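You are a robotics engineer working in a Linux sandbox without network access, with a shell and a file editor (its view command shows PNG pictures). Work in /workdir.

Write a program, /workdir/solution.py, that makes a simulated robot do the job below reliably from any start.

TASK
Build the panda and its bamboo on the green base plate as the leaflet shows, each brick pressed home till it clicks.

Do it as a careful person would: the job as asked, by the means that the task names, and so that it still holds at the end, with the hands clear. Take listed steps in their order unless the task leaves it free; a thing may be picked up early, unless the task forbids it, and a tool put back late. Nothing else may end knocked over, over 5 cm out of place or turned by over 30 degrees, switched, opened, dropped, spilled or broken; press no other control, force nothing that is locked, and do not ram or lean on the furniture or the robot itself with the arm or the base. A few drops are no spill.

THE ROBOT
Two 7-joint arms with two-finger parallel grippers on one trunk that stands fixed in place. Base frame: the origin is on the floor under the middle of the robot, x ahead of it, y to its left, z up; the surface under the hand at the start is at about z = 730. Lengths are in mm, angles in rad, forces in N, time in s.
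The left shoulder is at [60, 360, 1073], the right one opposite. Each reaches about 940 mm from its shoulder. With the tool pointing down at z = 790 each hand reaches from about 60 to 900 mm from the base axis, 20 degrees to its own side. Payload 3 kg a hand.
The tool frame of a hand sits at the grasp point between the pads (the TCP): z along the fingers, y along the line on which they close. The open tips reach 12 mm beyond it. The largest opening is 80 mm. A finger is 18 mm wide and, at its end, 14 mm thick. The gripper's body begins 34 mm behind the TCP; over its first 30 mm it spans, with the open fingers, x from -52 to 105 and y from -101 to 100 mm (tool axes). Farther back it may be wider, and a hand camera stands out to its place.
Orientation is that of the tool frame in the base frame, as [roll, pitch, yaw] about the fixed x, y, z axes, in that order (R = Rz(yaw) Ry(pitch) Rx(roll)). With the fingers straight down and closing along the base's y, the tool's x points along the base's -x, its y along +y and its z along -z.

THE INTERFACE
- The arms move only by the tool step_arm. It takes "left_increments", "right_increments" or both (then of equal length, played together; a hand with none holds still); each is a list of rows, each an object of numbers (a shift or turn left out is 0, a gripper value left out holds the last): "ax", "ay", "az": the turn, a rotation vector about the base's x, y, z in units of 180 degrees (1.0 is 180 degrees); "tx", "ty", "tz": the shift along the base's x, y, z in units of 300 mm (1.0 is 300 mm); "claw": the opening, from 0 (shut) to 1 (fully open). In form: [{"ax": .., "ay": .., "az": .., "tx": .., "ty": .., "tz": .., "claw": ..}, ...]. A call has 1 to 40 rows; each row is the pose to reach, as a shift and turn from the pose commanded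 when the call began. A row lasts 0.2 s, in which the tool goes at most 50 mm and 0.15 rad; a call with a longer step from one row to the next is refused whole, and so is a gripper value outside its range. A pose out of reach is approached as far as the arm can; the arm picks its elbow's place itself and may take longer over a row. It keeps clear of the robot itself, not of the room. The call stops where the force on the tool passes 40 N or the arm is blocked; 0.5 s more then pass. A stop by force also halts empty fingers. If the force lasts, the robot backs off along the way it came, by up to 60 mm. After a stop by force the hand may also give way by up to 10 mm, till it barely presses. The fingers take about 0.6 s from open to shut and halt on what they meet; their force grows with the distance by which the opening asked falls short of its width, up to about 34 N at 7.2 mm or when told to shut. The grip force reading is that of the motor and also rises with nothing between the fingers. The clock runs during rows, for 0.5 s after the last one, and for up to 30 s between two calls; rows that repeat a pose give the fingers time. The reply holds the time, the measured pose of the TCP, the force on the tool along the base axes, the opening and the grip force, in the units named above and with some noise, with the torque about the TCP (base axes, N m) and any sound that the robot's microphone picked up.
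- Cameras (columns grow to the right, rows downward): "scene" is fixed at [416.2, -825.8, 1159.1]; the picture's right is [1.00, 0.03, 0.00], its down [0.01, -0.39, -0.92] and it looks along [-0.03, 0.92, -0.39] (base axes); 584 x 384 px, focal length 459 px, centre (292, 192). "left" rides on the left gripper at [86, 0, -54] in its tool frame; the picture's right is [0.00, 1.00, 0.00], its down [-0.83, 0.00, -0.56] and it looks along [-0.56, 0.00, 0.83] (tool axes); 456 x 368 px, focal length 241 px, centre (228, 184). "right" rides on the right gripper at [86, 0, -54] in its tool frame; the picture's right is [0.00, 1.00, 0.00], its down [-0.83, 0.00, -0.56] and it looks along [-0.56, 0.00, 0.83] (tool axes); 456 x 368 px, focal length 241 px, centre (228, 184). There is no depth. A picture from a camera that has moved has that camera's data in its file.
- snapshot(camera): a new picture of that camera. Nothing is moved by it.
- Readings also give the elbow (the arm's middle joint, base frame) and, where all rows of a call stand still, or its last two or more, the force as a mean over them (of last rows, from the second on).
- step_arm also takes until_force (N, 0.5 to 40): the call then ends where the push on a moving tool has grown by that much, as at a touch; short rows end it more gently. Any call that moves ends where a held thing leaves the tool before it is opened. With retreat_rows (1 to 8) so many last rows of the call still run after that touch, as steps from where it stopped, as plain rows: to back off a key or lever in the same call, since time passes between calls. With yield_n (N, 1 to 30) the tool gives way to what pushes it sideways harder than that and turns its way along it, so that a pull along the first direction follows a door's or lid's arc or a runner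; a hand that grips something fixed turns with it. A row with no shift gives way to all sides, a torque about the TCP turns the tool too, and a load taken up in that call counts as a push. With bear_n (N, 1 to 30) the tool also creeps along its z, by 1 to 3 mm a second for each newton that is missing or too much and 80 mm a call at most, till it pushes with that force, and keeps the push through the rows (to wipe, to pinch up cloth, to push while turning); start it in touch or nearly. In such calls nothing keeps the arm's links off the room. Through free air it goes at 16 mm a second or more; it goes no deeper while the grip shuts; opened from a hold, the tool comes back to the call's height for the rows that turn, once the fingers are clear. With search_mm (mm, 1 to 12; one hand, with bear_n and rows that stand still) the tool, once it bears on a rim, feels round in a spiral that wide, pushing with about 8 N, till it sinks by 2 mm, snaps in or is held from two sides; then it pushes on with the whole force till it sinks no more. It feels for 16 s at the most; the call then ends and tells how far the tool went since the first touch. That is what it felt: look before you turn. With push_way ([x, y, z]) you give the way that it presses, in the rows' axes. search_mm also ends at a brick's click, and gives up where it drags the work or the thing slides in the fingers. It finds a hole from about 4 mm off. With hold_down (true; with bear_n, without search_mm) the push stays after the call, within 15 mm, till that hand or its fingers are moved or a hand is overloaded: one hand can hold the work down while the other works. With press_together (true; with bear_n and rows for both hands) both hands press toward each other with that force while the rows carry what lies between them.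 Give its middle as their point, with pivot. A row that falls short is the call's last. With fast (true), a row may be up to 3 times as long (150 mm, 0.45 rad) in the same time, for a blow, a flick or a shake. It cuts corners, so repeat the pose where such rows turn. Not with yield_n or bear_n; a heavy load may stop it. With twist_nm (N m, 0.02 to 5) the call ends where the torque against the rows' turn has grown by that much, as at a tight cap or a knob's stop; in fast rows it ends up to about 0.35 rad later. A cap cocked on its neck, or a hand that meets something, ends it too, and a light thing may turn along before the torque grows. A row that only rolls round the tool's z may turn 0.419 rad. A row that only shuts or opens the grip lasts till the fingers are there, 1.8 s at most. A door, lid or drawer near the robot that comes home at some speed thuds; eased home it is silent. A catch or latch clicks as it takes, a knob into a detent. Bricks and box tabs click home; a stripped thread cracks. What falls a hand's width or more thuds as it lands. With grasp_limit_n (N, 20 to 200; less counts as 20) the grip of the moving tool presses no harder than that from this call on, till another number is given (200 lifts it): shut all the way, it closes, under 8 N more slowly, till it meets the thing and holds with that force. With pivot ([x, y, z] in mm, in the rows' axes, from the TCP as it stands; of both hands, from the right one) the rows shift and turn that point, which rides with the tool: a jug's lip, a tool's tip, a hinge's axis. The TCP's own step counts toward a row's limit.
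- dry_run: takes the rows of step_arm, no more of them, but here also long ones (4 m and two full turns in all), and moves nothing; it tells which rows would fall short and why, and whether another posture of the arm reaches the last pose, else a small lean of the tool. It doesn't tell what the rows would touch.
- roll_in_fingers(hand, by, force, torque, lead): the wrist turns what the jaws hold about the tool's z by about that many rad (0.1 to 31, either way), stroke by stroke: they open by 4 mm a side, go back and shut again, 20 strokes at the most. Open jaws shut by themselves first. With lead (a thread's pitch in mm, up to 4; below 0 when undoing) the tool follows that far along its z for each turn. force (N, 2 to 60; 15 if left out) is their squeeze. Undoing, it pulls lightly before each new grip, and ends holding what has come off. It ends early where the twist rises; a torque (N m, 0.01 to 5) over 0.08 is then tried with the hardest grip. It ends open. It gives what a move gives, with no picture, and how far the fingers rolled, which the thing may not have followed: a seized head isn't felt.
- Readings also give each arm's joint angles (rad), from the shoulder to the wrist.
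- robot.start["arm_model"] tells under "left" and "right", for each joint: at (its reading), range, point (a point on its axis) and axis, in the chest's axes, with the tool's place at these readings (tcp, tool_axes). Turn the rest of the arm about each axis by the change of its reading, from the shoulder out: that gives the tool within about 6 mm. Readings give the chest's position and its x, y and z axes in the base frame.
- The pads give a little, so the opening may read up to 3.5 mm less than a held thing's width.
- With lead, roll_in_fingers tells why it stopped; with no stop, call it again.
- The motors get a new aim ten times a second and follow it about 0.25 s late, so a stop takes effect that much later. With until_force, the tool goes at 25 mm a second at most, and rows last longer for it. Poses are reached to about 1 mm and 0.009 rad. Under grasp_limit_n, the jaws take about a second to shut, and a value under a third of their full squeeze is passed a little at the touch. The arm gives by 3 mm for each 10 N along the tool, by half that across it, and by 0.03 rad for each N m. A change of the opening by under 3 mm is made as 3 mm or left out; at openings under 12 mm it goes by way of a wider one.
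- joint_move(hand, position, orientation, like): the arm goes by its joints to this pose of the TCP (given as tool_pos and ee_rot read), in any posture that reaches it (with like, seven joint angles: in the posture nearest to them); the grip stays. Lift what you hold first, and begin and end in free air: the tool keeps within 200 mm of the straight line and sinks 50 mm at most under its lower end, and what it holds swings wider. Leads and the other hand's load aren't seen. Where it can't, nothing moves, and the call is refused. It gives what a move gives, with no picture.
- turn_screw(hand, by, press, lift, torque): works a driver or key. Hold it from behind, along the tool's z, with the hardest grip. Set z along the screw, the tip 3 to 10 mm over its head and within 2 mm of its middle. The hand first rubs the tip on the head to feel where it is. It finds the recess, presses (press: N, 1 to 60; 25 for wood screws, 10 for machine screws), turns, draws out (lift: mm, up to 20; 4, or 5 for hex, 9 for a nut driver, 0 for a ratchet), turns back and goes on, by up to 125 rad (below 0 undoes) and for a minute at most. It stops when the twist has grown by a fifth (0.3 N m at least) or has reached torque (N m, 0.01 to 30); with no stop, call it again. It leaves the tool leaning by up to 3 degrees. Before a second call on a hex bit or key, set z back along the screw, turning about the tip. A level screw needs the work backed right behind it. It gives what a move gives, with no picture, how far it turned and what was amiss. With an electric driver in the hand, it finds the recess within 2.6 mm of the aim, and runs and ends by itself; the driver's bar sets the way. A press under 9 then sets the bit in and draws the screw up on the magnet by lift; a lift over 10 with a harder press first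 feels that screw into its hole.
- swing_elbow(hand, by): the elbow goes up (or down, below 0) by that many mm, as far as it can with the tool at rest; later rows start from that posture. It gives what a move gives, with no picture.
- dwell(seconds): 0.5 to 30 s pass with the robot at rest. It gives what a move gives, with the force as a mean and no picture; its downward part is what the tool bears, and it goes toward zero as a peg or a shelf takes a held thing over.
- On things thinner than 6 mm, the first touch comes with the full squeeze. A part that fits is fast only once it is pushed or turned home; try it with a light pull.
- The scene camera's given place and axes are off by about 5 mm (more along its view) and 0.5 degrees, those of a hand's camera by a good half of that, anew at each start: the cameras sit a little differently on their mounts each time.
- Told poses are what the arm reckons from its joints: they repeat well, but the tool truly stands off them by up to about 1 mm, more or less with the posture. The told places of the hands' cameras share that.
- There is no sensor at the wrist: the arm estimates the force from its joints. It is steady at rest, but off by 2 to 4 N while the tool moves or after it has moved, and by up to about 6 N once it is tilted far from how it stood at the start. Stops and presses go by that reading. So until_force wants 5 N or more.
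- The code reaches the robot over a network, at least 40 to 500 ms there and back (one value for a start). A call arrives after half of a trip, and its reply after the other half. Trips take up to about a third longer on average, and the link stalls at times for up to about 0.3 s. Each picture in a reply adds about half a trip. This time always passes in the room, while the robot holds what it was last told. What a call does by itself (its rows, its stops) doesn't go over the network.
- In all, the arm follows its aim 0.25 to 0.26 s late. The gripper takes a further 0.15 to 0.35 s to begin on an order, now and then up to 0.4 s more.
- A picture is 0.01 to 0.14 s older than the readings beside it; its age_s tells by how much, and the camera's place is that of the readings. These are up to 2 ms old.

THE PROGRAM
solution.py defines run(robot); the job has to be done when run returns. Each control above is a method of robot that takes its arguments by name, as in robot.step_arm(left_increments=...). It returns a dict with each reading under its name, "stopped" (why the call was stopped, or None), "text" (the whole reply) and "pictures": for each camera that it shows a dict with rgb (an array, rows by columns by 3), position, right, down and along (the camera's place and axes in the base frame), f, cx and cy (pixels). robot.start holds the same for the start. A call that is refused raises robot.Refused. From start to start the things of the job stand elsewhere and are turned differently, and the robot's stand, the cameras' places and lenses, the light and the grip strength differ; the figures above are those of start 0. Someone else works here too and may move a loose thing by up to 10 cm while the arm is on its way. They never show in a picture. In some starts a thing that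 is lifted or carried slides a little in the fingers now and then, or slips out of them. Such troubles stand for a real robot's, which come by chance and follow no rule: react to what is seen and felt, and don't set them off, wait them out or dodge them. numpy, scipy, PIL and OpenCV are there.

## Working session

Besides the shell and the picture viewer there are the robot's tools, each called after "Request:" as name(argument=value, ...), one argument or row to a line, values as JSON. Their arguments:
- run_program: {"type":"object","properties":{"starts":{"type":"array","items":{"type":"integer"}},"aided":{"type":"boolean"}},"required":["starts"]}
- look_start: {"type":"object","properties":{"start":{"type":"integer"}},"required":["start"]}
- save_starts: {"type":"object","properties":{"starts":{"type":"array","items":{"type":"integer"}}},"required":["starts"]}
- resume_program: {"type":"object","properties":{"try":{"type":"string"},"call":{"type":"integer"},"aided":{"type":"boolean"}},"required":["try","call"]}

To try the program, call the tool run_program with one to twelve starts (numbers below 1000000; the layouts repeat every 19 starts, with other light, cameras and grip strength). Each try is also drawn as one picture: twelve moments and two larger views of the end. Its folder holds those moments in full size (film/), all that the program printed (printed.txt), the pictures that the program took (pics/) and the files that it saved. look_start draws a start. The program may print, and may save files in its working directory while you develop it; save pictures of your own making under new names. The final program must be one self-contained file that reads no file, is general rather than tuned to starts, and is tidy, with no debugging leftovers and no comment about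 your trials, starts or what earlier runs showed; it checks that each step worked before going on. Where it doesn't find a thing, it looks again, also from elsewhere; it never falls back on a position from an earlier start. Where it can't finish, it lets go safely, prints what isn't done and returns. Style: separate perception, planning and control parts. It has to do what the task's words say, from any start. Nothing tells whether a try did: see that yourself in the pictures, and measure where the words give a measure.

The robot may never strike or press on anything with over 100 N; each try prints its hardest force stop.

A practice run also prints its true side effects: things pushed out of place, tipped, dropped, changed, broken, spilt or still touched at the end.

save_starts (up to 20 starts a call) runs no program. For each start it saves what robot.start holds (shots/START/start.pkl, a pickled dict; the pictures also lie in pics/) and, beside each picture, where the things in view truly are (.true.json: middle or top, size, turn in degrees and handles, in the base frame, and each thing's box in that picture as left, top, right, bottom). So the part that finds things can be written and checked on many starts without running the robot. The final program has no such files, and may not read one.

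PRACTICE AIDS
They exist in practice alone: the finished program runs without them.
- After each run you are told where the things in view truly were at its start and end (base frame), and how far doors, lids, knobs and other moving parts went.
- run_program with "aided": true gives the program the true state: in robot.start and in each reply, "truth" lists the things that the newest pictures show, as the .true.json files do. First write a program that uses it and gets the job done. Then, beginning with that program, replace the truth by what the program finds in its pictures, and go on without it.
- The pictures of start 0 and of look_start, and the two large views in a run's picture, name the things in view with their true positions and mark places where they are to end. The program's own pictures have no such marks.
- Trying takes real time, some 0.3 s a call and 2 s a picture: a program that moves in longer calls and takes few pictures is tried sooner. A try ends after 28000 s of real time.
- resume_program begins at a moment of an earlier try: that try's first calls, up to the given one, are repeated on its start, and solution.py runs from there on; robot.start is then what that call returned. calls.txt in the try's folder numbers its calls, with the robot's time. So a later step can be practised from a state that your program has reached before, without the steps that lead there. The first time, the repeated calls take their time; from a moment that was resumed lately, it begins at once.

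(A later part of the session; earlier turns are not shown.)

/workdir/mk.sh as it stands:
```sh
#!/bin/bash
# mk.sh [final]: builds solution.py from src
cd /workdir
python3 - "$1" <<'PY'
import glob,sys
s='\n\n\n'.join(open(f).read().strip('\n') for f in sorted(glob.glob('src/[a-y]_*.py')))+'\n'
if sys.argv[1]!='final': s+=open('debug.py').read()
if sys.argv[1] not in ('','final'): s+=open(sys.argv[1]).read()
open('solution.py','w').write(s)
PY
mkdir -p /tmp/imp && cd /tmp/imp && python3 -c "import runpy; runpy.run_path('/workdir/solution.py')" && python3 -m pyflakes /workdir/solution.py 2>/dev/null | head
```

```bash
cd /workdir; ./net 050; for s in 301 320 339 358; do echo "=== $s"; awk '/== seat 13/,/== seat 14/' runs/050_start$s/log.txt | cut -c1-170; done
```

```text
050_start301 . . . . . . . . . . . . . . . . . . . . pops 1
050_start320 . . . . . . . . . . . . . . -1 -1 -1 -1 -1 -1 pops 1
050_start339 . . . . . . . . . . . . . . . . . . . . pops 3
050_start358 . . . . . . . . . . . . . . . . . . . . pops 0
=== 301
 550.4 == seat 13 white 2x6 brick cpu 70 05:03:25 call 355
 550.4  move left white 2x6 brick direct [ 385.  -255.   755.8] w 32.0 lean 0 up [0. 0. 1.]
 554.0  #68 identify white 2x6 brick ->  [ 387.2 -254.   736.1] [ 2.1  1.  -0.2 -0.2  0.3  4.4]
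 557.0    feel 7 free left [-0.4 -0.2  0.1] F [2.1 2.  2.6] w 42.6
 558.9    fingers 0 30.7
 562.2  #69 held 0.68 [ 0.   0.2  0.  -0.2 -0.2 -0.9]
 562.2  #69 build 0.67 [-0.4 -1.4 -0.   0.3 -0.6  7.3]
 564.3    feel 7 free left [-0.8 -0.9 -0.1] F [ 0.6 -0.4 -0.8] w 30.7 rel [-1.7  0.5  8.9] [-4.5 -5.4 -4.1]
 565.0     lower_onto [-1.1  0.4 -1.2] rel [-0.1 -1.   8. ] [-3.5  7.8 -4.2]
 565.8     lower_onto [-1.  -0.8  1. ] rel [-1.3 -0.7  6.9] [-4.5 -3.4 -5.1]
 568.9    feel 27.0 touch left [ 4.3 -3.  18. ] F [-0.9  0.5  2.8] w 30.7 rel [-1.5 -1.6  4.4] [-3.5 -1.4 -5.2]
 570.5    feel 35 free left [ 2.8 -2.4  9.8] F [ 1.3  0.1 21.3] w 30.7 rel [-1.5 -1.9  4.1] [ 5.5 -1.4  0.9]
 571.3    feel 35 free left [ 3.  -1.8 10.3] F [ 2.5  0.  22.2] w 30.7 rel [-1.5 -1.7  4.3] [-1.5 18.8  0.7]
 572.0    feel 35 free left [ 2.8 -1.8  9.9] F [-0.1  0.8 22.1] w 30.7 rel [-1.5 -1.8  4. ] [-3.5 -3.4  0.9]
 572.8    feel 35 free left [ 2.7 -2.2 10.5] F [ 3.  -3.1 20.1] w 30.7 rel [-1.4 -1.4  4.4] [12.4 20.8 -1.3]
 573.8     press_held [-0.3 -2.6  3.9] rel [-0.9 -0.9  4.6] [15.4 18.8 -1.3]
 573.8  #70 held 0.66 [-0.3 -0.  -0.   1.8  0.6 -1. ]
 575.2  #71 build 0.68 [-0.2 -0.2  0.2  0.2 -1.4 -1.5]
 575.2  #71 HANGS False
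 576.5  #72 held 0.66 [ 0.  -0.   0.   1.1  0.5 -0.2]
 576.5  #72 build 0.62 [ 0.2 -0.1  0.6 -0.5 -3.  -1.1]
 578.5    feel 7 free left [-0.2 -0.2 -0.6] F [-0.8 -0.8 -0.6] w 30.7 rel [-2.2 -0.3  8.4] [6.4 3.9 1.2]
 579.2     lower_onto [-1.4  0.5  0. ] rel [-1.8 -0.4  8.4] [-7.6  3.9  3.2]
 580.0     lower_onto [-1.  -0.3 -0.4] rel [-1.9 -0.4  7.4] [-5.6  5.9  1.2]
 580.9     lower_onto [-0.1 -0.6  0.1] rel [-2.1 -0.2  6. ] [6.4 3.9 1.2]
 584.2    feel 27.0 touch left [ 3.7 -2.5 16.3] F [0.9 1.4 2.5] w 30.7 rel [-2.1 -0.1  3.5] [7.4 9.9 1.2]
 585.6    feel 35 free left [ 2.8 -1.6  9.2] F [ 0.4 -0.4 20.5] w 30.7 rel [-1.8 -0.8  3.5] [16.4 -8.3  1.3]
 586.4    feel 35 free left [ 3.  -1.   9.4] F [ 0.8  0.8 19.6] w 30.7 rel [-2.  -0.7  3.6] [14.4 17.9  1.2]
 587.1    feel 35 free left [ 2.8 -1.   9.2] F [-1.7 -0.3 18.8] w 30.7 rel [-1.9 -0.8  3.5] [11.4 -8.3 -0.7]
 587.9    feel 35 free left [ 3.  -1.3  9.4] F [ 0.1 -2.3 18.7] w 30.7 rel [-1.7 -0.7  3.7] [21.4 17.9 -2.8]
 588.9     press_held [-3.2 -1.1  2.8] rel [-1.4 -0.9  4. ] [29.4 12.9  1.2]
 588.9  #73 held 0.70 [ 0.3 -0.  -0.1  0.5 14.4 -0.9]
 590.3  #74 build 0.67 [-0.3 -0.1  0.2  1.  -2.  -1.6]
 590.3  #74 HANGS False
 591.5  #75 held 0.69 [ 0.   0.   0.   0.   0.1 -0.3]
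 591.5  #75 build 0.64 [-0.5 -0.1  0.4  0.1 -2.  -1.2]
 593.7    feel 7 free left [0.7 0.9 0. ] F [0.6 0.6 0.4] w 30.7 rel [ 1.  -1.1  9. ] [-0.  -1.7  1.7]
 594.5     lower_onto [ 1.9 -0.3 -0.4] rel [-0.2  0.2  7.4] [-0.  -1.7  1.7]
 597.8    feel 27.0 touch left [ 4.7 -1.7 15.5] F [-0.8  1.8  1.5] w 30.7 rel [-0.2  0.   2.3] [-0.   3.3  1.7]
 599.4    feel 35 free left [ 3.  -1.   9.4] F [ 3.   1.2 20.4] w 30.7 rel [-0.1  0.1  2.1] [ 11.  -10.9   1.6]
 600.1    feel 35 free left [ 3.3 -0.9  9.6] F [-0.2  2.5 19.8] w 30.7 rel [-0.4 -0.   2. ] [-7.  21.3  1.9]
 600.9    feel 35 free left [ 2.9 -0.9  9.3] F [ 3.8  2.2 18.7] w 30.7 rel [-0.4  0.2  1.7] [-10.   -9.9   2.6]
 601.7    feel 35 free left [ 2.8 -1.   9.1] F [ 3.   1.9 16.9] w 30.7 rel [-0.1  0.4  1.1] [13.  26.3  2. ]
 602.7     press_held [1.  2.5 3.8] rel [-0.3  0.7  1.1] [12.  21.3 -0.1]
 602.7  #76 held 0.68 [ 0.1 -0.  -0.1  0.7  0.1  0.6]
 604.2    fingers 39.7 39.7
 606.2    fingers 0 0.0
 609.0    feel 5 touch left [ 0.8 -0.1  7.2] F [ 1.  -0.2  1.1] w 0.0
 610.7     ramp [ 2.1 -0.7 18.7]
 614.1    HEARD click
 614.1     bear [ 2.3 -0.3 31.1]
 615.5    knead 30.0 h 0.2 [-0.9  0.3  0. ] lean 0
 615.5    tipheight 0.2 13 0 owed 0
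 615.5 == seat 14 black 2x2 brick cpu 74 05:06:03 call 409
=== 320
 472.8 == seat 13 white 2x6 brick cpu 65 05:00:25 call 293
 472.8  move left white 2x6 brick direct [ 385.9 -254.1  755.8] w 32.0 lean 0 up [0. 0. 1.]
 476.1  #51 identify white 2x6 brick ->  [ 385.2 -254.8  736. ] [-0.7 -0.7 -0.3 -0.3  0.5  2.6]
 479.1    feel 7 free left [-0.2 -0.7  0.2] F [-0.3 -0.1  0.1] w 43.3
 480.8    fingers 0 31.2
 484.0  #52 held 0.66 [ 0.2  0.1 -0.9  1.4 -0.5 -0.2]
 484.0  #52 build 0.69 [-1.  -0.9  0.1 -0.3 -0.7  3.2]
 486.1    feel 7 free left [ 0.1 -1.  -0. ] F [-0.2  1.6  0.1] w 31.2 rel [-1.  -0.1  9. ] [0.1 6.2 1. ]
 486.8     lower_onto [1.  0.9 0. ] rel [-0.1  0.1  8.1] [0.1 6.2 1. ]
 490.2    feel 27.0 touch left [ 3.5 -3.  16.4] F [ 0.3 -0.3  1.3] w 31.2 rel [0.4 0.4 2.6] [ 4.1 10.2  2. ]
 491.8    feel 35 free left [ 2.2 -2.4 10. ] F [-1.2 -1.2 22.4] w 31.2 rel [0.2 0.3 2.3] [ 18.1 -10.    2.1]
 492.5    feel 35 free left [ 2.5 -2.   9.7] F [ 1.1  1.9 20.1] w 31.2 rel [0.5 0.1 1.7] [-11.9  23.2   1.9]
 493.3    feel 35 free left [ 2.3 -2.   9.9] F [-1.1 -0.3 21.9] w 31.2 rel [0.5 0.3 1.4] [-11.9 -14.    1. ]
 494.1    feel 35 free left [ 2.1 -2.3  9.7] F [ 2.3 -0.4 21.8] w 31.2 rel [0.4 0.5 0.8] [13.1 21.2  0.9]
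 495.1     press_held [ 0.8 -2.2  4.2] rel [0.6 0.5 0.9] [13.1 19.2 -0.1]
 495.1  #53 held 0.56 [-0.  -0.  -1.2  0.9  0.5 -3.7]
 496.4  #54 build 0.57 [-1.6  1.   5.4  0.4  0.1  6. ]
 496.4  #54 HANGS True
 498.9    feel 8 touch left [-0.4 -0.   3.2] F [ 2.  -0.2  1. ] w 31.2 rel [ 0.5 -0.5 -2.9] [12.6 13.3 -0.3]
 500.3    fingers 40.2 39.9
 502.3    fingers 0 0.0
 504.9    feel 5 touch left [ 0.1 -0.6  7.7] F [ 0.1 -1.5  1.7] w 0.0
 506.7     ramp [-0.9 -1.7 19.2]
 510.1    HEARD pop, click
 510.1    text ['heard: pop, click']
 510.1     bear [ 0.1 -0.3 29.8]
 511.5    knead 30.0 h 0.0 [0.5 0.5 0. ] lean 0
 514.4    feel 5 touch left [ 0.5 -0.1  5.4] F [ 1.  -1.8  1.3] w 0.0
 516.2     ramp [ 1.1 -0.5 20.2]
 519.5     bear [ 0.   0.1 29.8]
 520.9    knead 30.0 h 0.2 [-0.2  0.4  0. ] lean 0
 523.7    feel 5 touch left [-0.2  0.1  5.3] F [1.5 0.6 0.9] w 0.0
 525.5     ramp [ 1.9 -0.5 18.2]
 528.9     bear [ 1.  -3.7 29.9]
 530.3    knead 30.0 h 0.1 [0.1 0.4 0. ] lean 0
 530.3    tipheight 0.1 13 0 owed 1
 532.6  #55 build 0.64 [-1.8  1.   0.3 -1.1 -1.4  3.8]
 532.6  #55 LEAN [0.  0.1]
 537.5    feel 5 touch left [-0.2  0.1  5.5] F [ 0.4 -0.1  2.1] w 0.0
 539.2     ramp [-0.4  2.5 20.5]
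 542.6     bear [ 1.4  0.1 30. ]
 544.0    knead 30.0 h 0.3 [-0.1 -0.3  0. ] lean 0
 546.9    feel 5 touch left [ 0.7 -0.1  5.3] F [ 1.5 -0.8  2.7] w 0.0
 548.6     ramp [ 1.7  0.3 21.6]
 552.0     bear [ 0.5  2.4 31.7]
 553.4    knead 30.0 h 0.1 [-0.7 -0.3  0. ] lean 0
 556.2    feel 5 touch left [0.3 0.4 5.4] F [-0.3 -0.2  2.2] w 0.0
 558.0     ramp [ 0.2 -1.2 19.4]
 561.4     bear [-0.4 -0.1 31.7]
 562.8    knead 30.0 h 0.2 [-0.1 -0.9  0. ] lean 0
 562.8    tipheight 0.2 13 0 owed 1
 562.8 == seat 14 black 2x2 brick cpu 71 05:03:45 call 350
=== 339
 565.1 == seat 13 white 2x6 brick cpu 67 05:03:11 call 320
 565.1  move left white 2x6 brick direct [ 385.1 -255.   755.9] w 32.0 lean 0 up [0. 0. 1.]
 569.2  #54 identify white 2x6 brick ->  [ 385.3 -254.6  735.8] [ 0.1  0.5 -0.6  0.3 -0.2  3. ]
 572.5    feel 7 free left [-0.2 -0.5  0.2] F [-0.5  0.1  1.1] w 43.3
 574.3    fingers 0 30.7
 577.8  #55 held 0.72 [-0.4  0.2 -1.1 -1.5 -0.   5.1]
 577.8  #55 build 0.71 [-0.5 -0.8 -0.   0.   2.7  6.3]
 580.1    feel 7 free left [-0.3 -0.9  0.2] F [0.1 0.8 0.6] w 30.7 rel [-1.7  0.4  9.2] [-7.  -9.1  0.7]
 581.0     lower_onto [-0.3  1.3  1.3] rel [-0.8  0.1  8. ] [ 4.  -2.1  0.6]
 584.3    feel 27.0 touch left [ 3.7 -3.5 16.7] F [-0.1 -0.2  2. ] w 30.7 rel [-0.9  0.4  2.8] [5.  5.1 0.6]
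 586.0    feel 35 free left [ 2.2 -2.5 10. ] F [-1.2 -1.5 22.5] w 30.7 rel [-0.9  0.2  2.5] [23.  -5.1  0.6]
 586.9    feel 35 free left [ 2.5 -2.   9.8] F [-0.7  2.1 21.2] w 30.7 rel [-0.8  0.   2. ] [10.  28.1  0.6]
 587.9    feel 35 free left [ 2.4 -2.3 10.1] F [-2.1  2.6 22. ] w 30.7 rel [-1.   0.1  1.8] [ 4.  -7.1  0.6]
 588.7    feel 35 free left [ 2.  -2.7  9.8] F [-1.9  0.2 22.5] w 30.7 rel [-1.   0.6  1.2] [21.  26.1  0.6]
 589.8     press_held [-1.1 -0.7  4.1] rel [-0.9  0.6  1.2] [21.  24.1  0.6]
 589.8  #56 held 0.73 [-0.1  0.1  0.1 -2.7  0.1 -1.5]
 591.5    fingers 39.7 39.7
 593.7    fingers 0 0.0
 597.0    feel 5 touch left [ 0.3 -0.6  6.9] F [-0.2  0.3  0.3] w 0.0
 598.8     ramp [ 1.6  2.  17.8]
 602.3    HEARD click
 602.3     bear [ 2.8 -0.3 30.5]
 603.8    knead 30.0 h 0.1 [-0.2  0.4  0. ] lean 0
 603.8    tipheight 0.1 13 0 owed 0
 603.8 == seat 14 black 2x2 brick cpu 69 05:04:35 call 345
=== 358
 643.3 == seat 13 white 2x6 brick cpu 74 05:05:34 call 382
 643.3  move left white 2x6 brick direct [ 385.5 -255.   756.3] w 32.0 lean 0 up [0. 0. 1.]
 646.6  #77 identify white 2x6 brick ->  [ 385.  -255.   736.6] [-0.5  0.  -0.2  0.2  0.4 -2.2]
 649.9    feel 7 free left [-0.8  0.6 -0.3] F [0.8 0.5 2.5] w 43.4
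 651.8    fingers 0 31.0
 655.1  #78 held 0.65 [-0.1  0.3 -0.3  2.   0.   0.4]
 655.1  #78 build 0.67 [-0.4  0.4 -0.   2.   0.9  5. ]
 657.5    feel 7 free left [ 0.1  0.1 -0.2] F [ 0.2 -1.5  1.9] w 31.0 rel [ 0.  -0.2  8.7] [ 3.3  3.6 -7. ]
 658.4     lower_onto [-0.1 -1.8  1.3] rel [ 0.2 -0.1  8. ] [3.3 3.6 4. ]
 661.9    feel 27.0 touch left [ 3.6 -2.8 16.8] F [-0.2 -0.2  2.4] w 31.0 rel [-0.5  0.3  3.2] [ 2.3 11.6  0. ]
 663.6    feel 35 free left [ 2.7 -1.5 10. ] F [-1.1 -2.9 21.9] w 31.0 rel [ 0.2 -0.1  2.9] [ 12.3 -17.6  10. ]
 664.6    feel 35 free left [ 3.  -1.2  9.8] F [-0.7 -1.8 20.1] w 31.0 rel [ 0.1 -0.2  2.6] [-6.7 17.6 15.1]
 665.7    feel 35 free left [ 2.7 -1.3  9.9] F [ 1.2 -0.4 20.8] w 31.0 rel [ 0.1 -0.1  2.3] [-10.7 -17.6  14. ]
 666.6    feel 35 free left [ 3.  -1.7  9.5] F [ 2.2 -3.  18.6] w 31.0 rel [-0.  -0.2  1.6] [10.3 16.6 14. ]
 667.7     press_held [ 1.1 -2.7  1.3] rel [ 0.5 -0.5  1.6] [10.3 13.6 16. ]
 667.7  #79 held 0.61 [-0.  -0.  -0.2  2.4  0.1  4.7]
 669.6    fingers 40.0 40.1
 671.9    fingers 0 0.0
 674.9    feel 5 touch left [0.5 1.1 7.3] F [ 2.4 -1.2  0.6] w 0.0
 676.9     ramp [ 1.4 -0.9 19.2]
 680.4    HEARD click
 680.4     bear [ 0.   1.1 30.2]
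 681.9    knead 30.0 h 0.0 [-0.5 -0.5  0. ] lean 0
 681.9    tipheight 0.0 13 0 owed 0
 681.9 == seat 14 black 2x2 brick cpu 76 05:06:59 call 407
```

```bash
cd /workdir && ./mk.sh final && cmp solution.py runs/049_start300/solution.py && echo same-as-049; ls runs | sed 's/.*start//' | sort -n | uniq | awk '$1>=300' | tr '\n' ' '
```

```text
same-as-049
300 301 302 303 304 305 306 307 308 309 310 311 320 339 358 
```

Request:
run_program(
  starts=[312,313,314,315,316,317,318,321,343,364,386,415],
  aided=false,
)

```text
start 312: the program ran to its end; ended at 957 s after 507 calls; force stops 0; side effects: none; picture: runs/051_start312/film.png
truly, at the start (base frame, mm): green base plate middle [438.0, -213.0, 741.0], turned -176.0 degrees; white two-by-two brick middle [471.0, 218.0, 748.0], turned 134.0 degrees; black two-by-four brick middle [614.0, 103.0, 748.0], turned -120.0 degrees; black two-by-four brick middle [610.0, -273.0, 748.0], turned -29.0 degrees; white two-by-two building plate middle [583.0, 30.0, 741.0], turned -4.0 degrees; white two-by-two building plate middle [400.0, 318.0, 741.0], turned -154.0 degrees; white two-by-four brick middle [532.0, 377.0, 747.0], turned 144.0 degrees; black two-by-six brick middle [566.0, -179.0, 748.0], turned -76.0 degrees; white two-by-six brick middle [416.0, -435.0, 748.0], turned -1.0 degrees; white two-by-two brick middle [499.0, -459.0, 748.0], turned 81.0 degrees; black one-by-two brick middle [319.0, 203.0, 748.0], turned -126.0 degrees; black one-by-two brick middle [433.0, 109.0, 748.0], turned 172.0 degrees; white one-by-two brick middle [304.0, -248.0, 748.0], turned 11.0 degrees; white one-by-two brick middle [322.0, 345.0, 748.0], turned -167.0 degrees; white two-by-six brick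 middle [607.0, -437.0, 748.0], turned -55.0 degrees; black two-by-two brick middle [597.0, -17.0, 748.0], turned 97.0 degrees
truly, at the end (base frame, mm): green base plate middle [435.0, -208.0, 741.0], turned -174.0 degrees; black two-by-four brick middle [435.0, -208.0, 754.0], turned -84.0 degrees; black two-by-four brick middle [371.0, -215.0, 754.0], turned 96.0 degrees; white two-by-two building plate middle [373.0, -230.0, 767.0], turned 6.0 degrees; white two-by-two building plate middle [437.0, -224.0, 767.0], turned -174.0 degrees; white two-by-four brick middle [401.0, -195.0, 773.0], turned 6.0 degrees; black two-by-six brick middle [401.0, -195.0, 793.0], turned -174.0 degrees; white two-by-two brick middle [401.0, -195.0, 754.0], turned 96.0 degrees; white two-by-six brick middle [401.0, -195.0, 812.0], turned 6.0 degrees; black two-by-two brick middle [433.0, -192.0, 869.0], turned 96.0 degrees; green two-by-two brick middle [500.0, -217.0, 793.0], turned -174.0 degrees; yellow two-by-two brick middle [500.0, -217.0, 773.0], turned 96.0 degrees; green two-by-two brick middle [500.0, -217.0, 754.0], turned 96.0 degrees; yellow sock middle [505.0, 494.0, 755.0], its own corners (two of the hem, then the upper outer ends) [[526.0, 522.0, 737.0], [497.0, 446.0, 738.0], [511.0, 447.0, 746.0], [449.0, 469.0, 752.0]], the middle of its top edge [502.0, 521.0, 762.0], 31% lying open; blue sock tray middle [510.0, 525.0, 750.0], turned 90.0 degrees
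Setback: a white 2x2 brick isn't to be found.

start 313: the program ran to its end; ended at 729 s after 441 calls; force stops 1, the hardest at 40 N; side effects: none; picture: runs/051_start313/film.png
truly, at the start (base frame, mm): green base plate middle [409.0, -72.0, 741.0], turned -105.0 degrees; white two-by-two brick middle [462.0, 490.0, 745.0], turned -105.0 degrees; black two-by-four brick middle [488.0, 196.0, 748.0], turned 129.0 degrees; black two-by-four brick middle [294.0, 2.0, 748.0], turned -179.0 degrees; white two-by-two building plate middle [561.0, 221.0, 741.0], turned 2.0 degrees; white two-by-two building plate middle [391.0, 487.0, 739.0], turned -140.0 degrees; white two-by-four brick middle [531.0, 432.0, 748.0], turned -153.0 degrees; black two-by-six brick middle [589.0, -52.0, 748.0], turned -69.0 degrees; white two-by-six brick middle [319.0, -244.0, 748.0], turned 76.0 degrees; white two-by-two brick middle [382.0, -334.0, 748.0], turned -159.0 degrees; black one-by-two brick middle [247.0, 447.0, 748.0], turned 122.0 degrees; black one-by-two brick middle [539.0, 132.0, 748.0], turned -161.0 degrees; white one-by-two brick middle [520.0, -141.0, 748.0], turned 37.0 degrees; white one-by-two brick middle [268.0, 379.0, 748.0], turned -120.0 degrees; white two-by-six brick middle [530.0, -295.0, 748.0], turned -94.0 degrees; black two-by-two brick middle [546.0, 88.0, 748.0], turned 5.0 degrees
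truly, at the end (base frame, mm): green base plate middle [403.0, -68.0, 741.0], turned -104.0 degrees; black two-by-four brick middle [387.0, -130.0, 754.0], turned 166.0 degrees; white two-by-two building plate middle [402.0, -134.0, 767.0], turned 76.0 degrees; white two-by-two building plate middle [418.0, -72.0, 767.0], turned 166.0 degrees; white two-by-six brick middle [379.0, -95.0, 850.0], turned -104.0 degrees; black two-by-two brick middle [371.0, -126.0, 869.0], turned 76.0 degrees; black two-by-two brick middle [387.0, -64.0, 869.0], turned 166.0 degrees; green two-by-two brick middle [434.0, -10.0, 754.0], turned -104.0 degrees; yellow two-by-two brick middle [434.0, -10.0, 773.0], turned 166.0 degrees; green two-by-two brick middle [434.0, -10.0, 793.0], turned -14.0 degrees; yellow sock middle [455.0, 594.0, 755.0], its own corners (two of the hem, then the upper outer ends) [[476.0, 622.0, 737.0], [447.0, 546.0, 738.0], [461.0, 547.0, 746.0], [399.0, 569.0, 752.0]], the middle of its top edge [452.0, 620.0, 762.0], 31% lying open; blue sock tray middle [460.0, 625.0, 750.0], turned 90.0 degrees; yellow sock middle [461.0, 672.0, 753.0], its own corners (two of the hem, then the upper outer ends) [[530.0, 675.0, 740.0], [437.0, 701.0, 756.0], [443.0, 665.0, 736.0], [438.0, 624.0, 738.0]], the middle of its top edge [494.0, 662.0, 767.0], 32% lying open

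start 314: the program ran to its end; ended at 762 s after 501 calls; force stops 1, the hardest at 40 N; side effects: none; picture: runs/051_start314/film.png
truly, at the start (base frame, mm): green base plate middle [480.0, -123.0, 741.0], turned 1.0 degrees; white two-by-two brick middle [522.0, 306.0, 748.0], turned 36.0 degrees; black two-by-four brick middle [535.0, 106.0, 748.0], turned 79.0 degrees; black two-by-four brick middle [686.0, -321.0, 748.0], turned -89.0 degrees; white two-by-two building plate middle [751.0, 139.0, 739.0], turned -109.0 degrees; white two-by-two building plate middle [607.0, 317.0, 741.0], turned -149.0 degrees; white two-by-four brick middle [732.0, 213.0, 748.0], turned -113.0 degrees; black two-by-six brick middle [528.0, -310.0, 748.0], turned -89.0 degrees; white two-by-six brick middle [473.0, -490.0, 748.0], turned -179.0 degrees; white two-by-two brick middle [569.0, -438.0, 748.0], turned 174.0 degrees; black one-by-two brick middle [552.0, 253.0, 748.0], turned -60.0 degrees; white one-by-two brick middle [722.0, -216.0, 748.0], turned -37.0 degrees; white one-by-two brick middle [406.0, 317.0, 748.0], turned 144.0 degrees; white two-by-six brick middle [723.0, -491.0, 748.0], turned 81.0 degrees; black two-by-two brick middle [649.0, -192.0, 748.0], turned -25.0 degrees; black two-by-two brick middle [616.0, 207.0, 748.0], turned -70.0 degrees
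truly, at the end (base frame, mm): green base plate middle [482.0, -118.0, 741.0], turned -2.0 degrees; white two-by-two brick middle [451.0, -101.0, 831.0], turned -2.0 degrees; black two-by-four brick middle [418.0, -116.0, 754.0], turned 88.0 degrees; black two-by-four brick middle [482.0, -118.0, 754.0], turned -92.0 degrees; white two-by-two building plate middle [418.0, -132.0, 767.0], turned 178.0 degrees; white two-by-two building plate middle [482.0, -134.0, 767.0], turned 178.0 degrees; white two-by-four brick middle [451.0, -101.0, 773.0], turned 178.0 degrees; black two-by-six brick middle [451.0, -101.0, 793.0], turned -2.0 degrees; white two-by-six brick middle [451.0, -101.0, 812.0], turned 178.0 degrees; white two-by-two brick middle [451.0, -101.0, 754.0], turned -92.0 degrees; white one-by-two brick middle [411.0, -100.0, 831.0], turned 88.0 degrees; white one-by-two brick middle [491.0, -102.0, 831.0], turned 88.0 degrees; white two-by-six brick middle [451.0, -101.0, 850.0], turned 178.0 degrees; black two-by-two brick middle [419.0, -100.0, 869.0], turned -2.0 degrees; black two-by-two brick middle [483.0, -102.0, 870.0], turned -92.0 degrees; green two-by-two brick middle [546.0, -136.0, 754.0], turned 88.0 degrees

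start 315: the program ran to its end; ended at 835 s after 527 calls; force stops 0; side effects: none; picture: runs/051_start315/film.png
truly, at the start (base frame, mm): green base plate middle [405.0, 86.0, 741.0], turned 91.0 degrees; white two-by-two brick middle [258.0, 516.0, 748.0], turned 55.0 degrees; black two-by-four brick middle [571.0, 181.0, 748.0], turned -6.0 degrees; black two-by-four brick middle [556.0, -2.0, 748.0], turned -106.0 degrees; white two-by-two building plate middle [492.0, 209.0, 741.0], turned -112.0 degrees; white two-by-two building plate middle [428.0, 376.0, 741.0], turned -65.0 degrees; white two-by-four brick middle [524.0, 500.0, 748.0], turned -30.0 degrees; black two-by-six brick middle [432.0, -62.0, 748.0], turned -116.0 degrees; white two-by-six brick middle [361.0, -209.0, 748.0], turned 178.0 degrees; white two-by-two brick middle [445.0, -279.0, 748.0], turned 20.0 degrees; black one-by-two brick middle [258.0, 422.0, 748.0], turned -73.0 degrees; black one-by-two brick middle [296.0, 86.0, 748.0], turned -14.0 degrees; white one-by-two brick middle [293.0, 201.0, 748.0], turned -137.0 degrees; white one-by-two brick middle [240.0, 383.0, 748.0], turned 180.0 degrees; white two-by-six brick middle [539.0, -243.0, 748.0], turned 157.0 degrees; black two-by-two brick middle [601.0, 75.0, 746.0], turned -56.0 degrees
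truly, at the end (base frame, mm): green base plate middle [396.0, 89.0, 741.0], turned 90.0 degrees; white two-by-two brick middle [381.0, 56.0, 831.0], turned 90.0 degrees; black two-by-four brick middle [396.0, 89.0, 754.0], turned 0.0 degrees; black two-by-four brick middle [397.0, 25.0, 754.0], turned 0.0 degrees; white two-by-two building plate middle [413.0, 25.0, 767.0], turned -89.0 degrees; white two-by-two building plate middle [413.0, 89.0, 767.0], turned -90.0 degrees; white two-by-four brick middle [381.0, 56.0, 773.0], turned -90.0 degrees; black two-by-six brick middle [381.0, 56.0, 793.0], turned -90.0 degrees; white two-by-six brick middle [381.0, 56.0, 812.0], turned 90.0 degrees; white two-by-six brick middle [381.0, 56.0, 850.0], turned 90.0 degrees; black two-by-two brick middle [381.0, 88.0, 869.0], turned -90.0 degrees; black two-by-two brick middle [381.0, 24.0, 869.0], turned -90.0 degrees; green two-by-two brick middle [412.0, 153.0, 792.0], turned -180.0 degrees; yellow two-by-two brick middle [412.0, 153.0, 773.0], turned -180.0 degrees; green two-by-two brick middle [412.0, 153.0, 754.0], turned -90.0 degrees; yellow sock middle [455.0, 644.0, 755.0], its own corners (two of the hem, then the upper outer ends) [[477.0, 672.0, 737.0], [448.0, 596.0, 738.0], [461.0, 597.0, 746.0], [399.0, 619.0, 752.0]], the middle of its top edge [452.0, 670.0, 762.0], 31% lying open

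start 316: the program ran to its end; ended at 752 s after 470 calls; force stops 1, the hardest at 40 N; side effects: none; picture: runs/051_start316/film.png
truly, at the start (base frame, mm): green base plate middle [471.0, -137.0, 741.0], turned -167.0 degrees; white two-by-two brick middle [449.0, 375.0, 747.0], turned 48.0 degrees; black two-by-four brick middle [650.0, -69.0, 748.0], turned -88.0 degrees; black two-by-four brick middle [727.0, -223.0, 748.0], turned -1.0 degrees; white two-by-two building plate middle [709.0, 169.0, 741.0], turned -13.0 degrees; white two-by-two building plate middle [541.0, 377.0, 740.0], turned -100.0 degrees; white two-by-four brick middle [694.0, 270.0, 748.0], turned 132.0 degrees; black two-by-six brick middle [448.0, 4.0, 748.0], turned 97.0 degrees; white two-by-six brick middle [512.0, -301.0, 748.0], turned -63.0 degrees; white two-by-two brick middle [496.0, -437.0, 748.0], turned -88.0 degrees; black one-by-two brick middle [569.0, 194.0, 748.0], turned -11.0 degrees; black one-by-two brick middle [737.0, 115.0, 748.0], turned 125.0 degrees; white one-by-two brick middle [397.0, 106.0, 748.0], turned 173.0 degrees; white one-by-two brick middle [392.0, 262.0, 748.0], turned -57.0 degrees; white two-by-six brick middle [670.0, -459.0, 748.0], turned -119.0 degrees; black two-by-two brick middle [411.0, -249.0, 748.0], turned 36.0 degrees
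truly, at the end (base frame, mm): green base plate middle [464.0, -132.0, 741.0], turned -168.0 degrees; black two-by-four brick middle [402.0, -145.0, 754.0], turned -78.0 degrees; black two-by-four brick middle [464.0, -132.0, 754.0], turned -78.0 degrees; white two-by-two building plate middle [405.0, -161.0, 767.0], turned 12.0 degrees; white two-by-two building plate middle [468.0, -148.0, 767.0], turned -168.0 degrees; black two-by-six brick middle [430.0, -123.0, 792.0], turned 12.0 degrees; white two-by-six brick middle [430.0, -123.0, 812.0], turned 12.0 degrees; white one-by-two brick middle [469.0, -115.0, 831.0], turned -78.0 degrees; white two-by-six brick middle [430.0, -123.0, 850.0], turned -168.0 degrees; black two-by-two brick middle [398.0, -130.0, 869.0], turned 102.0 degrees; black two-by-two brick middle [461.0, -116.0, 869.0], turned 12.0 degrees; green two-by-two brick middle [530.0, -135.0, 793.0], turned 12.0 degrees; yellow two-by-two brick middle [530.0, -135.0, 773.0], turned -78.0 degrees; green two-by-two brick middle [530.0, -135.0, 754.0], turned 12.0 degrees; yellow sock middle [605.0, 494.0, 755.0], its own corners (two of the hem, then the upper outer ends) [[626.0, 523.0, 737.0], [597.0, 446.0, 738.0], [611.0, 447.0, 746.0], [549.0, 469.0, 752.0]], the middle of its top edge [602.0, 521.0, 762.0], 31% lying open; yellow sock middle [611.0, 572.0, 753.0], its own corners (two of the hem, then the upper outer ends) [[680.0, 575.0, 740.0], [587.0, 601.0, 756.0], [593.0, 565.0, 736.0], [588.0, 524.0, 738.0]], the middle of its top edge [644.0, 562.0, 767.0], 32% lying open

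start 317: the program ran to its end; ended at 845 s after 504 calls; force stops 0; side effects: none; picture: runs/051_start317/film.png
truly, at the start (base frame, mm): green base plate middle [515.0, 146.0, 741.0], turned 70.0 degrees; white two-by-two brick middle [599.0, 518.0, 746.0], turned 123.0 degrees; black two-by-four brick middle [729.0, 263.0, 748.0], turned -27.0 degrees; black two-by-four brick middle [678.0, 27.0, 748.0], turned 134.0 degrees; white two-by-two building plate middle [640.0, 306.0, 741.0], turned 18.0 degrees; white two-by-two building plate middle [614.0, 444.0, 741.0], turned 26.0 degrees; white two-by-four brick middle [744.0, 497.0, 748.0], turned 0.0 degrees; black two-by-six brick middle [704.0, 112.0, 748.0], turned 4.0 degrees; white two-by-six brick middle [523.0, -305.0, 748.0], turned 85.0 degrees; white two-by-two brick middle [439.0, -266.0, 748.0], turned 165.0 degrees; black one-by-two brick middle [521.0, 457.0, 748.0], turned -142.0 degrees; black one-by-two brick middle [595.0, 288.0, 748.0], turned -106.0 degrees; white one-by-two brick middle [380.0, 86.0, 747.0], turned 145.0 degrees; white one-by-two brick middle [478.0, 349.0, 748.0], turned -176.0 degrees; white two-by-six brick middle [690.0, -267.0, 748.0], turned 2.0 degrees; black two-by-two brick middle [655.0, 195.0, 748.0], turned -153.0 degrees
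truly, at the end (base frame, mm): green base plate middle [510.0, 150.0, 741.0], turned 71.0 degrees; white two-by-two brick middle [484.0, 125.0, 831.0], turned 161.0 degrees; black two-by-four brick middle [510.0, 150.0, 754.0], turned -19.0 degrees; black two-by-four brick middle [489.0, 89.0, 754.0], turned 161.0 degrees; white two-by-two building plate middle [504.0, 84.0, 767.0], turned -19.0 degrees; white two-by-two building plate middle [525.0, 144.0, 767.0], turned 71.0 degrees; white two-by-four brick middle [484.0, 125.0, 773.0], turned -109.0 degrees; black two-by-six brick middle [484.0, 125.0, 793.0], turned -109.0 degrees; white two-by-six brick middle [484.0, 125.0, 850.0], turned 71.0 degrees; black one-by-two brick middle [492.0, 148.0, 831.0], turned 160.0 degrees; white one-by-two brick middle [497.0, 163.0, 831.0], turned 160.0 degrees; white two-by-six brick middle [484.0, 125.0, 812.0], turned 71.0 degrees; black two-by-two brick middle [473.0, 95.0, 869.0], turned 161.0 degrees; black two-by-two brick middle [494.0, 155.0, 869.0], turned 161.0 degrees; green two-by-two brick middle [546.0, 205.0, 754.0], turned 71.0 degrees; yellow two-by-two brick middle [546.0, 205.0, 773.0], turned -109.0 degrees

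start 318: the program ran to its end; ended at 863 s after 484 calls; force stops 0; side effects: none; picture: runs/051_start318/film.png
truly, at the start (base frame, mm): green base plate middle [600.0, -48.0, 741.0], turned -80.0 degrees; white two-by-two brick middle [622.0, 428.0, 746.0], turned 111.0 degrees; black two-by-four brick middle [485.0, 157.0, 748.0], turned 123.0 degrees; black two-by-four brick middle [740.0, 133.0, 748.0], turned 33.0 degrees; white two-by-two building plate middle [607.0, 166.0, 741.0], turned -36.0 degrees; white two-by-two building plate middle [629.0, 273.0, 741.0], turned 152.0 degrees; white two-by-four brick middle [763.0, 274.0, 748.0], turned 66.0 degrees; black two-by-six brick middle [747.0, -88.0, 748.0], turned 125.0 degrees; white two-by-six brick middle [484.0, -363.0, 748.0], turned 101.0 degrees; white two-by-two brick middle [592.0, -401.0, 748.0], turned 109.0 degrees; black one-by-two brick middle [483.0, 269.0, 748.0], turned -173.0 degrees; black one-by-two brick middle [449.0, -121.0, 748.0], turned -30.0 degrees; white one-by-two brick middle [562.0, 110.0, 748.0], turned 2.0 degrees; white one-by-two brick middle [473.0, 472.0, 742.0], turned 98.0 degrees; white two-by-six brick middle [720.0, -355.0, 748.0], turned 114.0 degrees; black two-by-two brick middle [753.0, 28.0, 748.0], turned 167.0 degrees
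truly, at the end (base frame, mm): green base plate middle [595.0, -46.0, 741.0], turned -81.0 degrees; black two-by-four brick middle [595.0, -46.0, 754.0], turned -171.0 degrees; black two-by-four brick middle [605.0, -110.0, 754.0], turned 9.0 degrees; white two-by-two building plate middle [621.0, -107.0, 767.0], turned 99.0 degrees; white two-by-two building plate middle [611.0, -44.0, 767.0], turned -171.0 degrees; white two-by-four brick middle [584.0, -80.0, 773.0], turned 99.0 degrees; black two-by-six brick middle [584.0, -80.0, 792.0], turned 99.0 degrees; white two-by-six brick middle [584.0, -81.0, 850.0], turned 99.0 degrees; white two-by-six brick middle [584.0, -80.0, 812.0], turned 99.0 degrees; black two-by-two brick middle [589.0, -112.0, 869.0], turned -171.0 degrees; black two-by-two brick middle [579.0, -49.0, 869.0], turned -81.0 degrees; green two-by-two brick middle [601.0, 19.0, 754.0], turned -171.0 degrees; yellow two-by-two brick middle [601.0, 19.0, 773.0], turned -82.0 degrees; green two-by-two brick middle [601.0, 19.0, 793.0], turned 8.0 degrees; yellow sock middle [655.0, 544.0, 755.0], its own corners (two of the hem, then the upper outer ends) [[677.0, 572.0, 737.0], [648.0, 496.0, 738.0], [661.0, 497.0, 746.0], [599.0, 519.0, 752.0]], the middle of its top edge [652.0, 570.0, 762.0], 31% lying open; yellow sock middle [661.0, 621.0, 753.0], its own corners (two of the hem, then the upper outer ends) [[731.0, 625.0, 740.0], [637.0, 651.0, 756.0], [643.0, 614.0, 736.0], [638.0, 574.0, 738.0]], the middle of its top edge [694.0, 612.0, 767.0], 32% lying open
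Setback: the brick slipped out of the fingers.

start 321: the program ran to its end; ended at 702 s after 440 calls; force stops 0; side effects: none; picture: runs/051_start321/film.png
truly, at the start (base frame, mm): green base plate middle [574.0, 140.0, 741.0], turned 43.0 degrees; white two-by-two brick middle [609.0, 544.0, 742.0], turned 71.0 degrees; black two-by-four brick middle [648.0, 324.0, 748.0], turned 13.0 degrees; black two-by-four brick middle [610.0, -90.0, 748.0], turned 25.0 degrees; white two-by-two building plate middle [402.0, 291.0, 741.0], turned 104.0 degrees; white two-by-two building plate middle [445.0, 559.0, 735.0], turned -56.0 degrees; white two-by-four brick middle [739.0, 416.0, 748.0], turned -151.0 degrees; black two-by-six brick middle [514.0, -131.0, 748.0], turned -95.0 degrees; white two-by-six brick middle [429.0, -194.0, 748.0], turned 149.0 degrees; white two-by-two brick middle [467.0, -283.0, 748.0], turned -36.0 degrees; black one-by-two brick middle [500.0, 469.0, 748.0], turned -117.0 degrees; black one-by-two brick middle [704.0, 141.0, 748.0], turned -25.0 degrees; white one-by-two brick middle [666.0, 18.0, 748.0], turned -113.0 degrees; white one-by-two brick middle [481.0, 351.0, 748.0], turned 28.0 degrees; white two-by-six brick middle [648.0, -275.0, 748.0], turned 80.0 degrees; black two-by-two brick middle [437.0, -22.0, 748.0], turned -146.0 degrees
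truly, at the end (base frame, mm): green base plate middle [567.0, 141.0, 741.0], turned 42.0 degrees; black two-by-four brick middle [614.0, 184.0, 754.0], turned 132.0 degrees; black two-by-four brick middle [567.0, 141.0, 754.0], turned -48.0 degrees; white two-by-two building plate middle [603.0, 195.0, 767.0], turned 132.0 degrees; white two-by-two building plate middle [556.0, 153.0, 767.0], turned -138.0 degrees; white two-by-four brick middle [601.0, 150.0, 773.0], turned -138.0 degrees; black two-by-six brick middle [601.0, 150.0, 792.0], turned -138.0 degrees; white two-by-six brick middle [601.0, 150.0, 812.0], turned -138.0 degrees; white two-by-two brick middle [601.0, 150.0, 831.0], turned -48.0 degrees; black one-by-two brick middle [583.0, 134.0, 831.0], turned -48.0 degrees; black one-by-two brick middle [619.0, 166.0, 831.0], turned -48.0 degrees; white one-by-two brick middle [631.0, 177.0, 831.0], turned -48.0 degrees; white one-by-two brick middle [571.0, 124.0, 831.0], turned -48.0 degrees; white two-by-six brick middle [601.0, 150.0, 850.0], turned 42.0 degrees; black two-by-two brick middle [577.0, 129.0, 869.0], turned -138.0 degrees; black two-by-two brick middle [625.0, 172.0, 869.0], turned -48.0 degrees

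start 343: the program ran to its end; ended at 684 s after 449 calls; force stops 0; side effects: none; picture: runs/051_start343/film.png
truly, at the start (base frame, mm): green base plate middle [483.0, 117.0, 741.0], turned -82.0 degrees; white two-by-two brick middle [560.0, 287.0, 748.0], turned -79.0 degrees; black two-by-four brick middle [651.0, 195.0, 748.0], turned 17.0 degrees; black two-by-four brick middle [404.0, -40.0, 748.0], turned 45.0 degrees; white two-by-two building plate middle [689.0, 73.0, 741.0], turned -130.0 degrees; white two-by-two building plate middle [351.0, 478.0, 740.0], turned 133.0 degrees; white two-by-four brick middle [660.0, 371.0, 748.0], turned -1.0 degrees; black two-by-six brick middle [556.0, -110.0, 748.0], turned 177.0 degrees; white two-by-six brick middle [481.0, -214.0, 748.0], turned 76.0 degrees; white two-by-two brick middle [509.0, -321.0, 748.0], turned -146.0 degrees; black one-by-two brick middle [355.0, 320.0, 748.0], turned 146.0 degrees; black one-by-two brick middle [390.0, 77.0, 748.0], turned 129.0 degrees; white one-by-two brick middle [339.0, -268.0, 748.0], turned 171.0 degrees; white one-by-two brick middle [380.0, 421.0, 748.0], turned -9.0 degrees; white two-by-six brick middle [648.0, -309.0, 748.0], turned -64.0 degrees; black two-by-two brick middle [610.0, 71.0, 748.0], turned 86.0 degrees
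truly, at the end (base frame, mm): green base plate middle [473.0, 124.0, 741.0], turned -81.0 degrees; black two-by-four brick middle [473.0, 124.0, 754.0], turned 9.0 degrees; black two-by-four brick middle [483.0, 60.0, 754.0], turned 9.0 degrees; white two-by-two building plate middle [498.0, 63.0, 767.0], turned -81.0 degrees; white two-by-two building plate middle [489.0, 126.0, 767.0], turned 99.0 degrees; white two-by-four brick middle [462.0, 90.0, 773.0], turned -81.0 degrees; black two-by-six brick middle [462.0, 90.0, 793.0], turned 99.0 degrees; white two-by-six brick middle [462.0, 90.0, 812.0], turned 99.0 degrees; white two-by-two brick middle [462.0, 90.0, 831.0], turned 9.0 degrees; white two-by-six brick middle [462.0, 90.0, 850.0], turned -81.0 degrees; black two-by-two brick middle [467.0, 58.0, 869.0], turned 99.0 degrees; black two-by-two brick middle [457.0, 121.0, 869.0], turned 99.0 degrees; green two-by-two brick middle [479.0, 189.0, 754.0], turned 99.0 degrees; yellow two-by-two brick middle [479.0, 189.0, 773.0], turned -81.0 degrees; green two-by-two brick middle [479.0, 189.0, 793.0], turned 99.0 degrees; yellow sock middle [555.0, 594.0, 755.0], its own corners (two of the hem, then the upper outer ends) [[577.0, 622.0, 737.0], [548.0, 546.0, 738.0], [561.0, 547.0, 746.0], [499.0, 569.0, 752.0]], the middle of its top edge [552.0, 620.0, 762.0], 31% lying open

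start 364: the program ran to its end; ended at 906 s after 474 calls; force stops 0; side effects: none; picture: runs/051_start364/film.png
truly, at the start (base frame, mm): green base plate middle [484.0, -49.0, 741.0], turned 157.0 degrees; white two-by-two brick middle [411.0, 344.0, 748.0], turned -122.0 degrees; black two-by-four brick middle [457.0, 182.0, 748.0], turned 73.0 degrees; black two-by-four brick middle [718.0, -171.0, 748.0], turned 10.0 degrees; white two-by-two building plate middle [691.0, 160.0, 741.0], turned -124.0 degrees; white two-by-two building plate middle [402.0, 419.0, 741.0], turned -40.0 degrees; white two-by-four brick middle [680.0, 395.0, 748.0], turned -40.0 degrees; black two-by-six brick middle [413.0, -173.0, 748.0], turned -174.0 degrees; white two-by-six brick middle [594.0, -395.0, 748.0], turned 106.0 degrees; white two-by-two brick middle [433.0, -369.0, 748.0], turned -88.0 degrees; black one-by-two brick middle [535.0, 315.0, 748.0], turned -98.0 degrees; black one-by-two brick middle [449.0, 65.0, 748.0], turned -90.0 degrees; white one-by-two brick middle [638.0, 56.0, 748.0], turned -107.0 degrees; white one-by-two brick middle [577.0, 310.0, 748.0], turned -124.0 degrees; white two-by-six brick middle [690.0, -383.0, 748.0], turned 117.0 degrees; black two-by-two brick middle [720.0, 26.0, 748.0], turned -57.0 degrees
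truly, at the end (base frame, mm): green base plate middle [482.0, -53.0, 741.0], turned 154.0 degrees; white two-by-two brick middle [503.0, -82.0, 831.0], turned -116.0 degrees; black two-by-four brick middle [539.0, -81.0, 754.0], turned 64.0 degrees; white two-by-two building plate middle [546.0, -67.0, 767.0], turned 153.0 degrees; white two-by-two building plate middle [489.0, -39.0, 767.0], turned -27.0 degrees; white two-by-four brick middle [503.0, -81.0, 773.0], turned -26.0 degrees; black two-by-six brick middle [503.0, -81.0, 793.0], turned 154.0 degrees; white two-by-six brick middle [503.0, -82.0, 812.0], turned 154.0 degrees; white two-by-six brick middle [503.0, -82.0, 850.0], turned 153.0 degrees; black two-by-two brick middle [532.0, -96.0, 869.0], turned -117.0 degrees; black two-by-two brick middle [474.0, -67.0, 869.0], turned -116.0 degrees; green two-by-two brick middle [432.0, -10.0, 754.0], turned 154.0 degrees; yellow two-by-two brick middle [432.0, -10.0, 773.0], turned -116.0 degrees; green two-by-two brick middle [432.0, -10.0, 792.0], turned -26.0 degrees; yellow sock middle [605.0, 544.0, 755.0], its own corners (two of the hem, then the upper outer ends) [[626.0, 573.0, 737.0], [597.0, 496.0, 738.0], [611.0, 497.0, 746.0], [549.0, 519.0, 752.0]], the middle of its top edge [602.0, 571.0, 762.0], 31% lying open; yellow sock middle [611.0, 622.0, 753.0], its own corners (two of the hem, then the upper outer ends) [[680.0, 625.0, 740.0], [587.0, 651.0, 756.0], [593.0, 615.0, 736.0], [588.0, 574.0, 738.0]], the middle of its top edge [644.0, 612.0, 767.0], 32% lying open

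start 386: the program ran to its end; ended at 811 s after 444 calls; force stops 0; side effects: none; picture: runs/051_start386/film.png
truly, at the start (base frame, mm): green base plate middle [662.0, 30.0, 741.0], turned 179.0 degrees; white two-by-two brick middle [549.0, 480.0, 746.0], turned 20.0 degrees; black two-by-four brick middle [474.0, 181.0, 748.0], turned -79.0 degrees; black two-by-four brick middle [694.0, -87.0, 748.0], turned 75.0 degrees; white two-by-two building plate middle [650.0, 156.0, 741.0], turned 26.0 degrees; white two-by-two building plate middle [646.0, 295.0, 741.0], turned -5.0 degrees; white two-by-four brick middle [715.0, 453.0, 748.0], turned 9.0 degrees; black two-by-six brick middle [514.0, -188.0, 748.0], turned -145.0 degrees; white two-by-six brick middle [487.0, -292.0, 748.0], turned 81.0 degrees; white two-by-two brick middle [609.0, -331.0, 748.0], turned -23.0 degrees; black one-by-two brick middle [500.0, 404.0, 748.0], turned 110.0 degrees; black one-by-two brick middle [440.0, 479.0, 746.0], turned 121.0 degrees; white one-by-two brick middle [751.0, -235.0, 748.0], turned 155.0 degrees; white one-by-two brick middle [660.0, 361.0, 748.0], turned 147.0 degrees; white two-by-six brick middle [759.0, -333.0, 748.0], turned 103.0 degrees; black two-by-two brick middle [794.0, 104.0, 747.0], turned -8.0 degrees
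truly, at the end (base frame, mm): green base plate middle [648.0, 31.0, 741.0], turned 179.0 degrees; black two-by-four brick middle [648.0, 31.0, 754.0], turned -91.0 degrees; black two-by-four brick middle [712.0, 30.0, 754.0], turned 89.0 degrees; white two-by-two building plate middle [712.0, 45.0, 767.0], turned -1.0 degrees; white two-by-two building plate middle [648.0, 46.0, 767.0], turned -1.0 degrees; white two-by-four brick middle [680.0, 14.0, 773.0], turned -1.0 degrees; black two-by-six brick middle [679.0, 14.0, 793.0], turned 179.0 degrees; white two-by-six brick middle [679.0, 14.0, 812.0], turned 179.0 degrees; white one-by-two brick middle [639.0, 15.0, 831.0], turned 89.0 degrees; white two-by-six brick middle [679.0, 14.0, 850.0], turned 179.0 degrees; black two-by-two brick middle [711.0, 14.0, 870.0], turned -1.0 degrees; black two-by-two brick middle [647.0, 15.0, 869.0], turned -91.0 degrees; green two-by-two brick middle [584.0, 47.0, 754.0], turned 89.0 degrees; yellow two-by-two brick middle [584.0, 47.0, 773.0], turned -91.0 degrees; green two-by-two brick middle [584.0, 47.0, 793.0], turned 179.0 degrees; yellow sock middle [655.0, 594.0, 755.0], its own corners (two of the hem, then the upper outer ends) [[676.0, 623.0, 737.0], [647.0, 546.0, 738.0], [661.0, 547.0, 746.0], [599.0, 569.0, 752.0]], the middle of its top edge [652.0, 621.0, 762.0], 31% lying open

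start 415: the program ran to its end; ended at 774 s after 471 calls; force stops 0; side effects: none; picture: runs/051_start415/film.png
truly, at the start (base frame, mm): green base plate middle [505.0, 87.0, 741.0], turned 91.0 degrees; white two-by-two brick middle [572.0, 517.0, 748.0], turned -6.0 degrees; black two-by-four brick middle [514.0, 232.0, 748.0], turned 79.0 degrees; black two-by-four brick middle [375.0, 74.0, 748.0], turned 152.0 degrees; white two-by-two building plate middle [679.0, 133.0, 741.0], turned -179.0 degrees; white two-by-two building plate middle [476.0, 408.0, 741.0], turned -6.0 degrees; white two-by-four brick middle [675.0, 503.0, 748.0], turned -93.0 degrees; black two-by-six brick middle [607.0, 121.0, 748.0], turned 72.0 degrees; white two-by-six brick middle [385.0, -255.0, 748.0], turned -167.0 degrees; white two-by-two brick middle [556.0, -223.0, 748.0], turned 163.0 degrees; black one-by-two brick middle [407.0, 504.0, 748.0], turned 25.0 degrees; black one-by-two brick middle [663.0, 257.0, 748.0], turned -166.0 degrees; white one-by-two brick middle [324.0, 10.0, 746.0], turned 42.0 degrees; white one-by-two brick middle [524.0, 381.0, 748.0], turned 34.0 degrees; white two-by-six brick middle [644.0, -227.0, 748.0], turned 122.0 degrees; black two-by-two brick middle [587.0, -102.0, 748.0], turned -163.0 degrees
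truly, at the end (base frame, mm): green base plate middle [497.0, 92.0, 741.0], turned 91.0 degrees; black two-by-four brick middle [498.0, 28.0, 754.0], turned -178.0 degrees; white two-by-two building plate middle [514.0, 29.0, 767.0], turned -178.0 degrees; white two-by-two building plate middle [513.0, 92.0, 767.0], turned 2.0 degrees; white two-by-four brick middle [482.0, 60.0, 773.0], turned -89.0 degrees; black two-by-six brick middle [482.0, 60.0, 792.0], turned 91.0 degrees; white two-by-six brick middle [482.0, 60.0, 850.0], turned -89.0 degrees; white two-by-six brick middle [482.0, 60.0, 812.0], turned 91.0 degrees; black two-by-two brick middle [482.0, 28.0, 869.0], turned -179.0 degrees; black two-by-two brick middle [481.0, 92.0, 869.0], turned 1.0 degrees; green two-by-two brick middle [511.0, 157.0, 754.0], turned 91.0 degrees; yellow two-by-two brick middle [511.0, 157.0, 773.0], turned -89.0 degrees; green two-by-two brick middle [511.0, 157.0, 792.0], turned -88.0 degrees; yellow sock middle [555.0, 644.0, 755.0], its own corners (two of the hem, then the upper outer ends) [[576.0, 673.0, 737.0], [547.0, 596.0, 738.0], [561.0, 597.0, 746.0], [499.0, 619.0, 752.0]], the middle of its top edge [552.0, 671.0, 762.0], 31% lying open; blue sock tray middle [560.0, 675.0, 750.0], turned 90.0 degrees; yellow sock middle [561.0, 722.0, 753.0], its own corners (two of the hem, then the upper outer ends) [[630.0, 725.0, 740.0], [537.0, 751.0, 756.0], [543.0, 715.0, 736.0], [538.0, 674.0, 738.0]], the middle of its top edge [594.0, 712.0, 767.0], 32% lying open
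```

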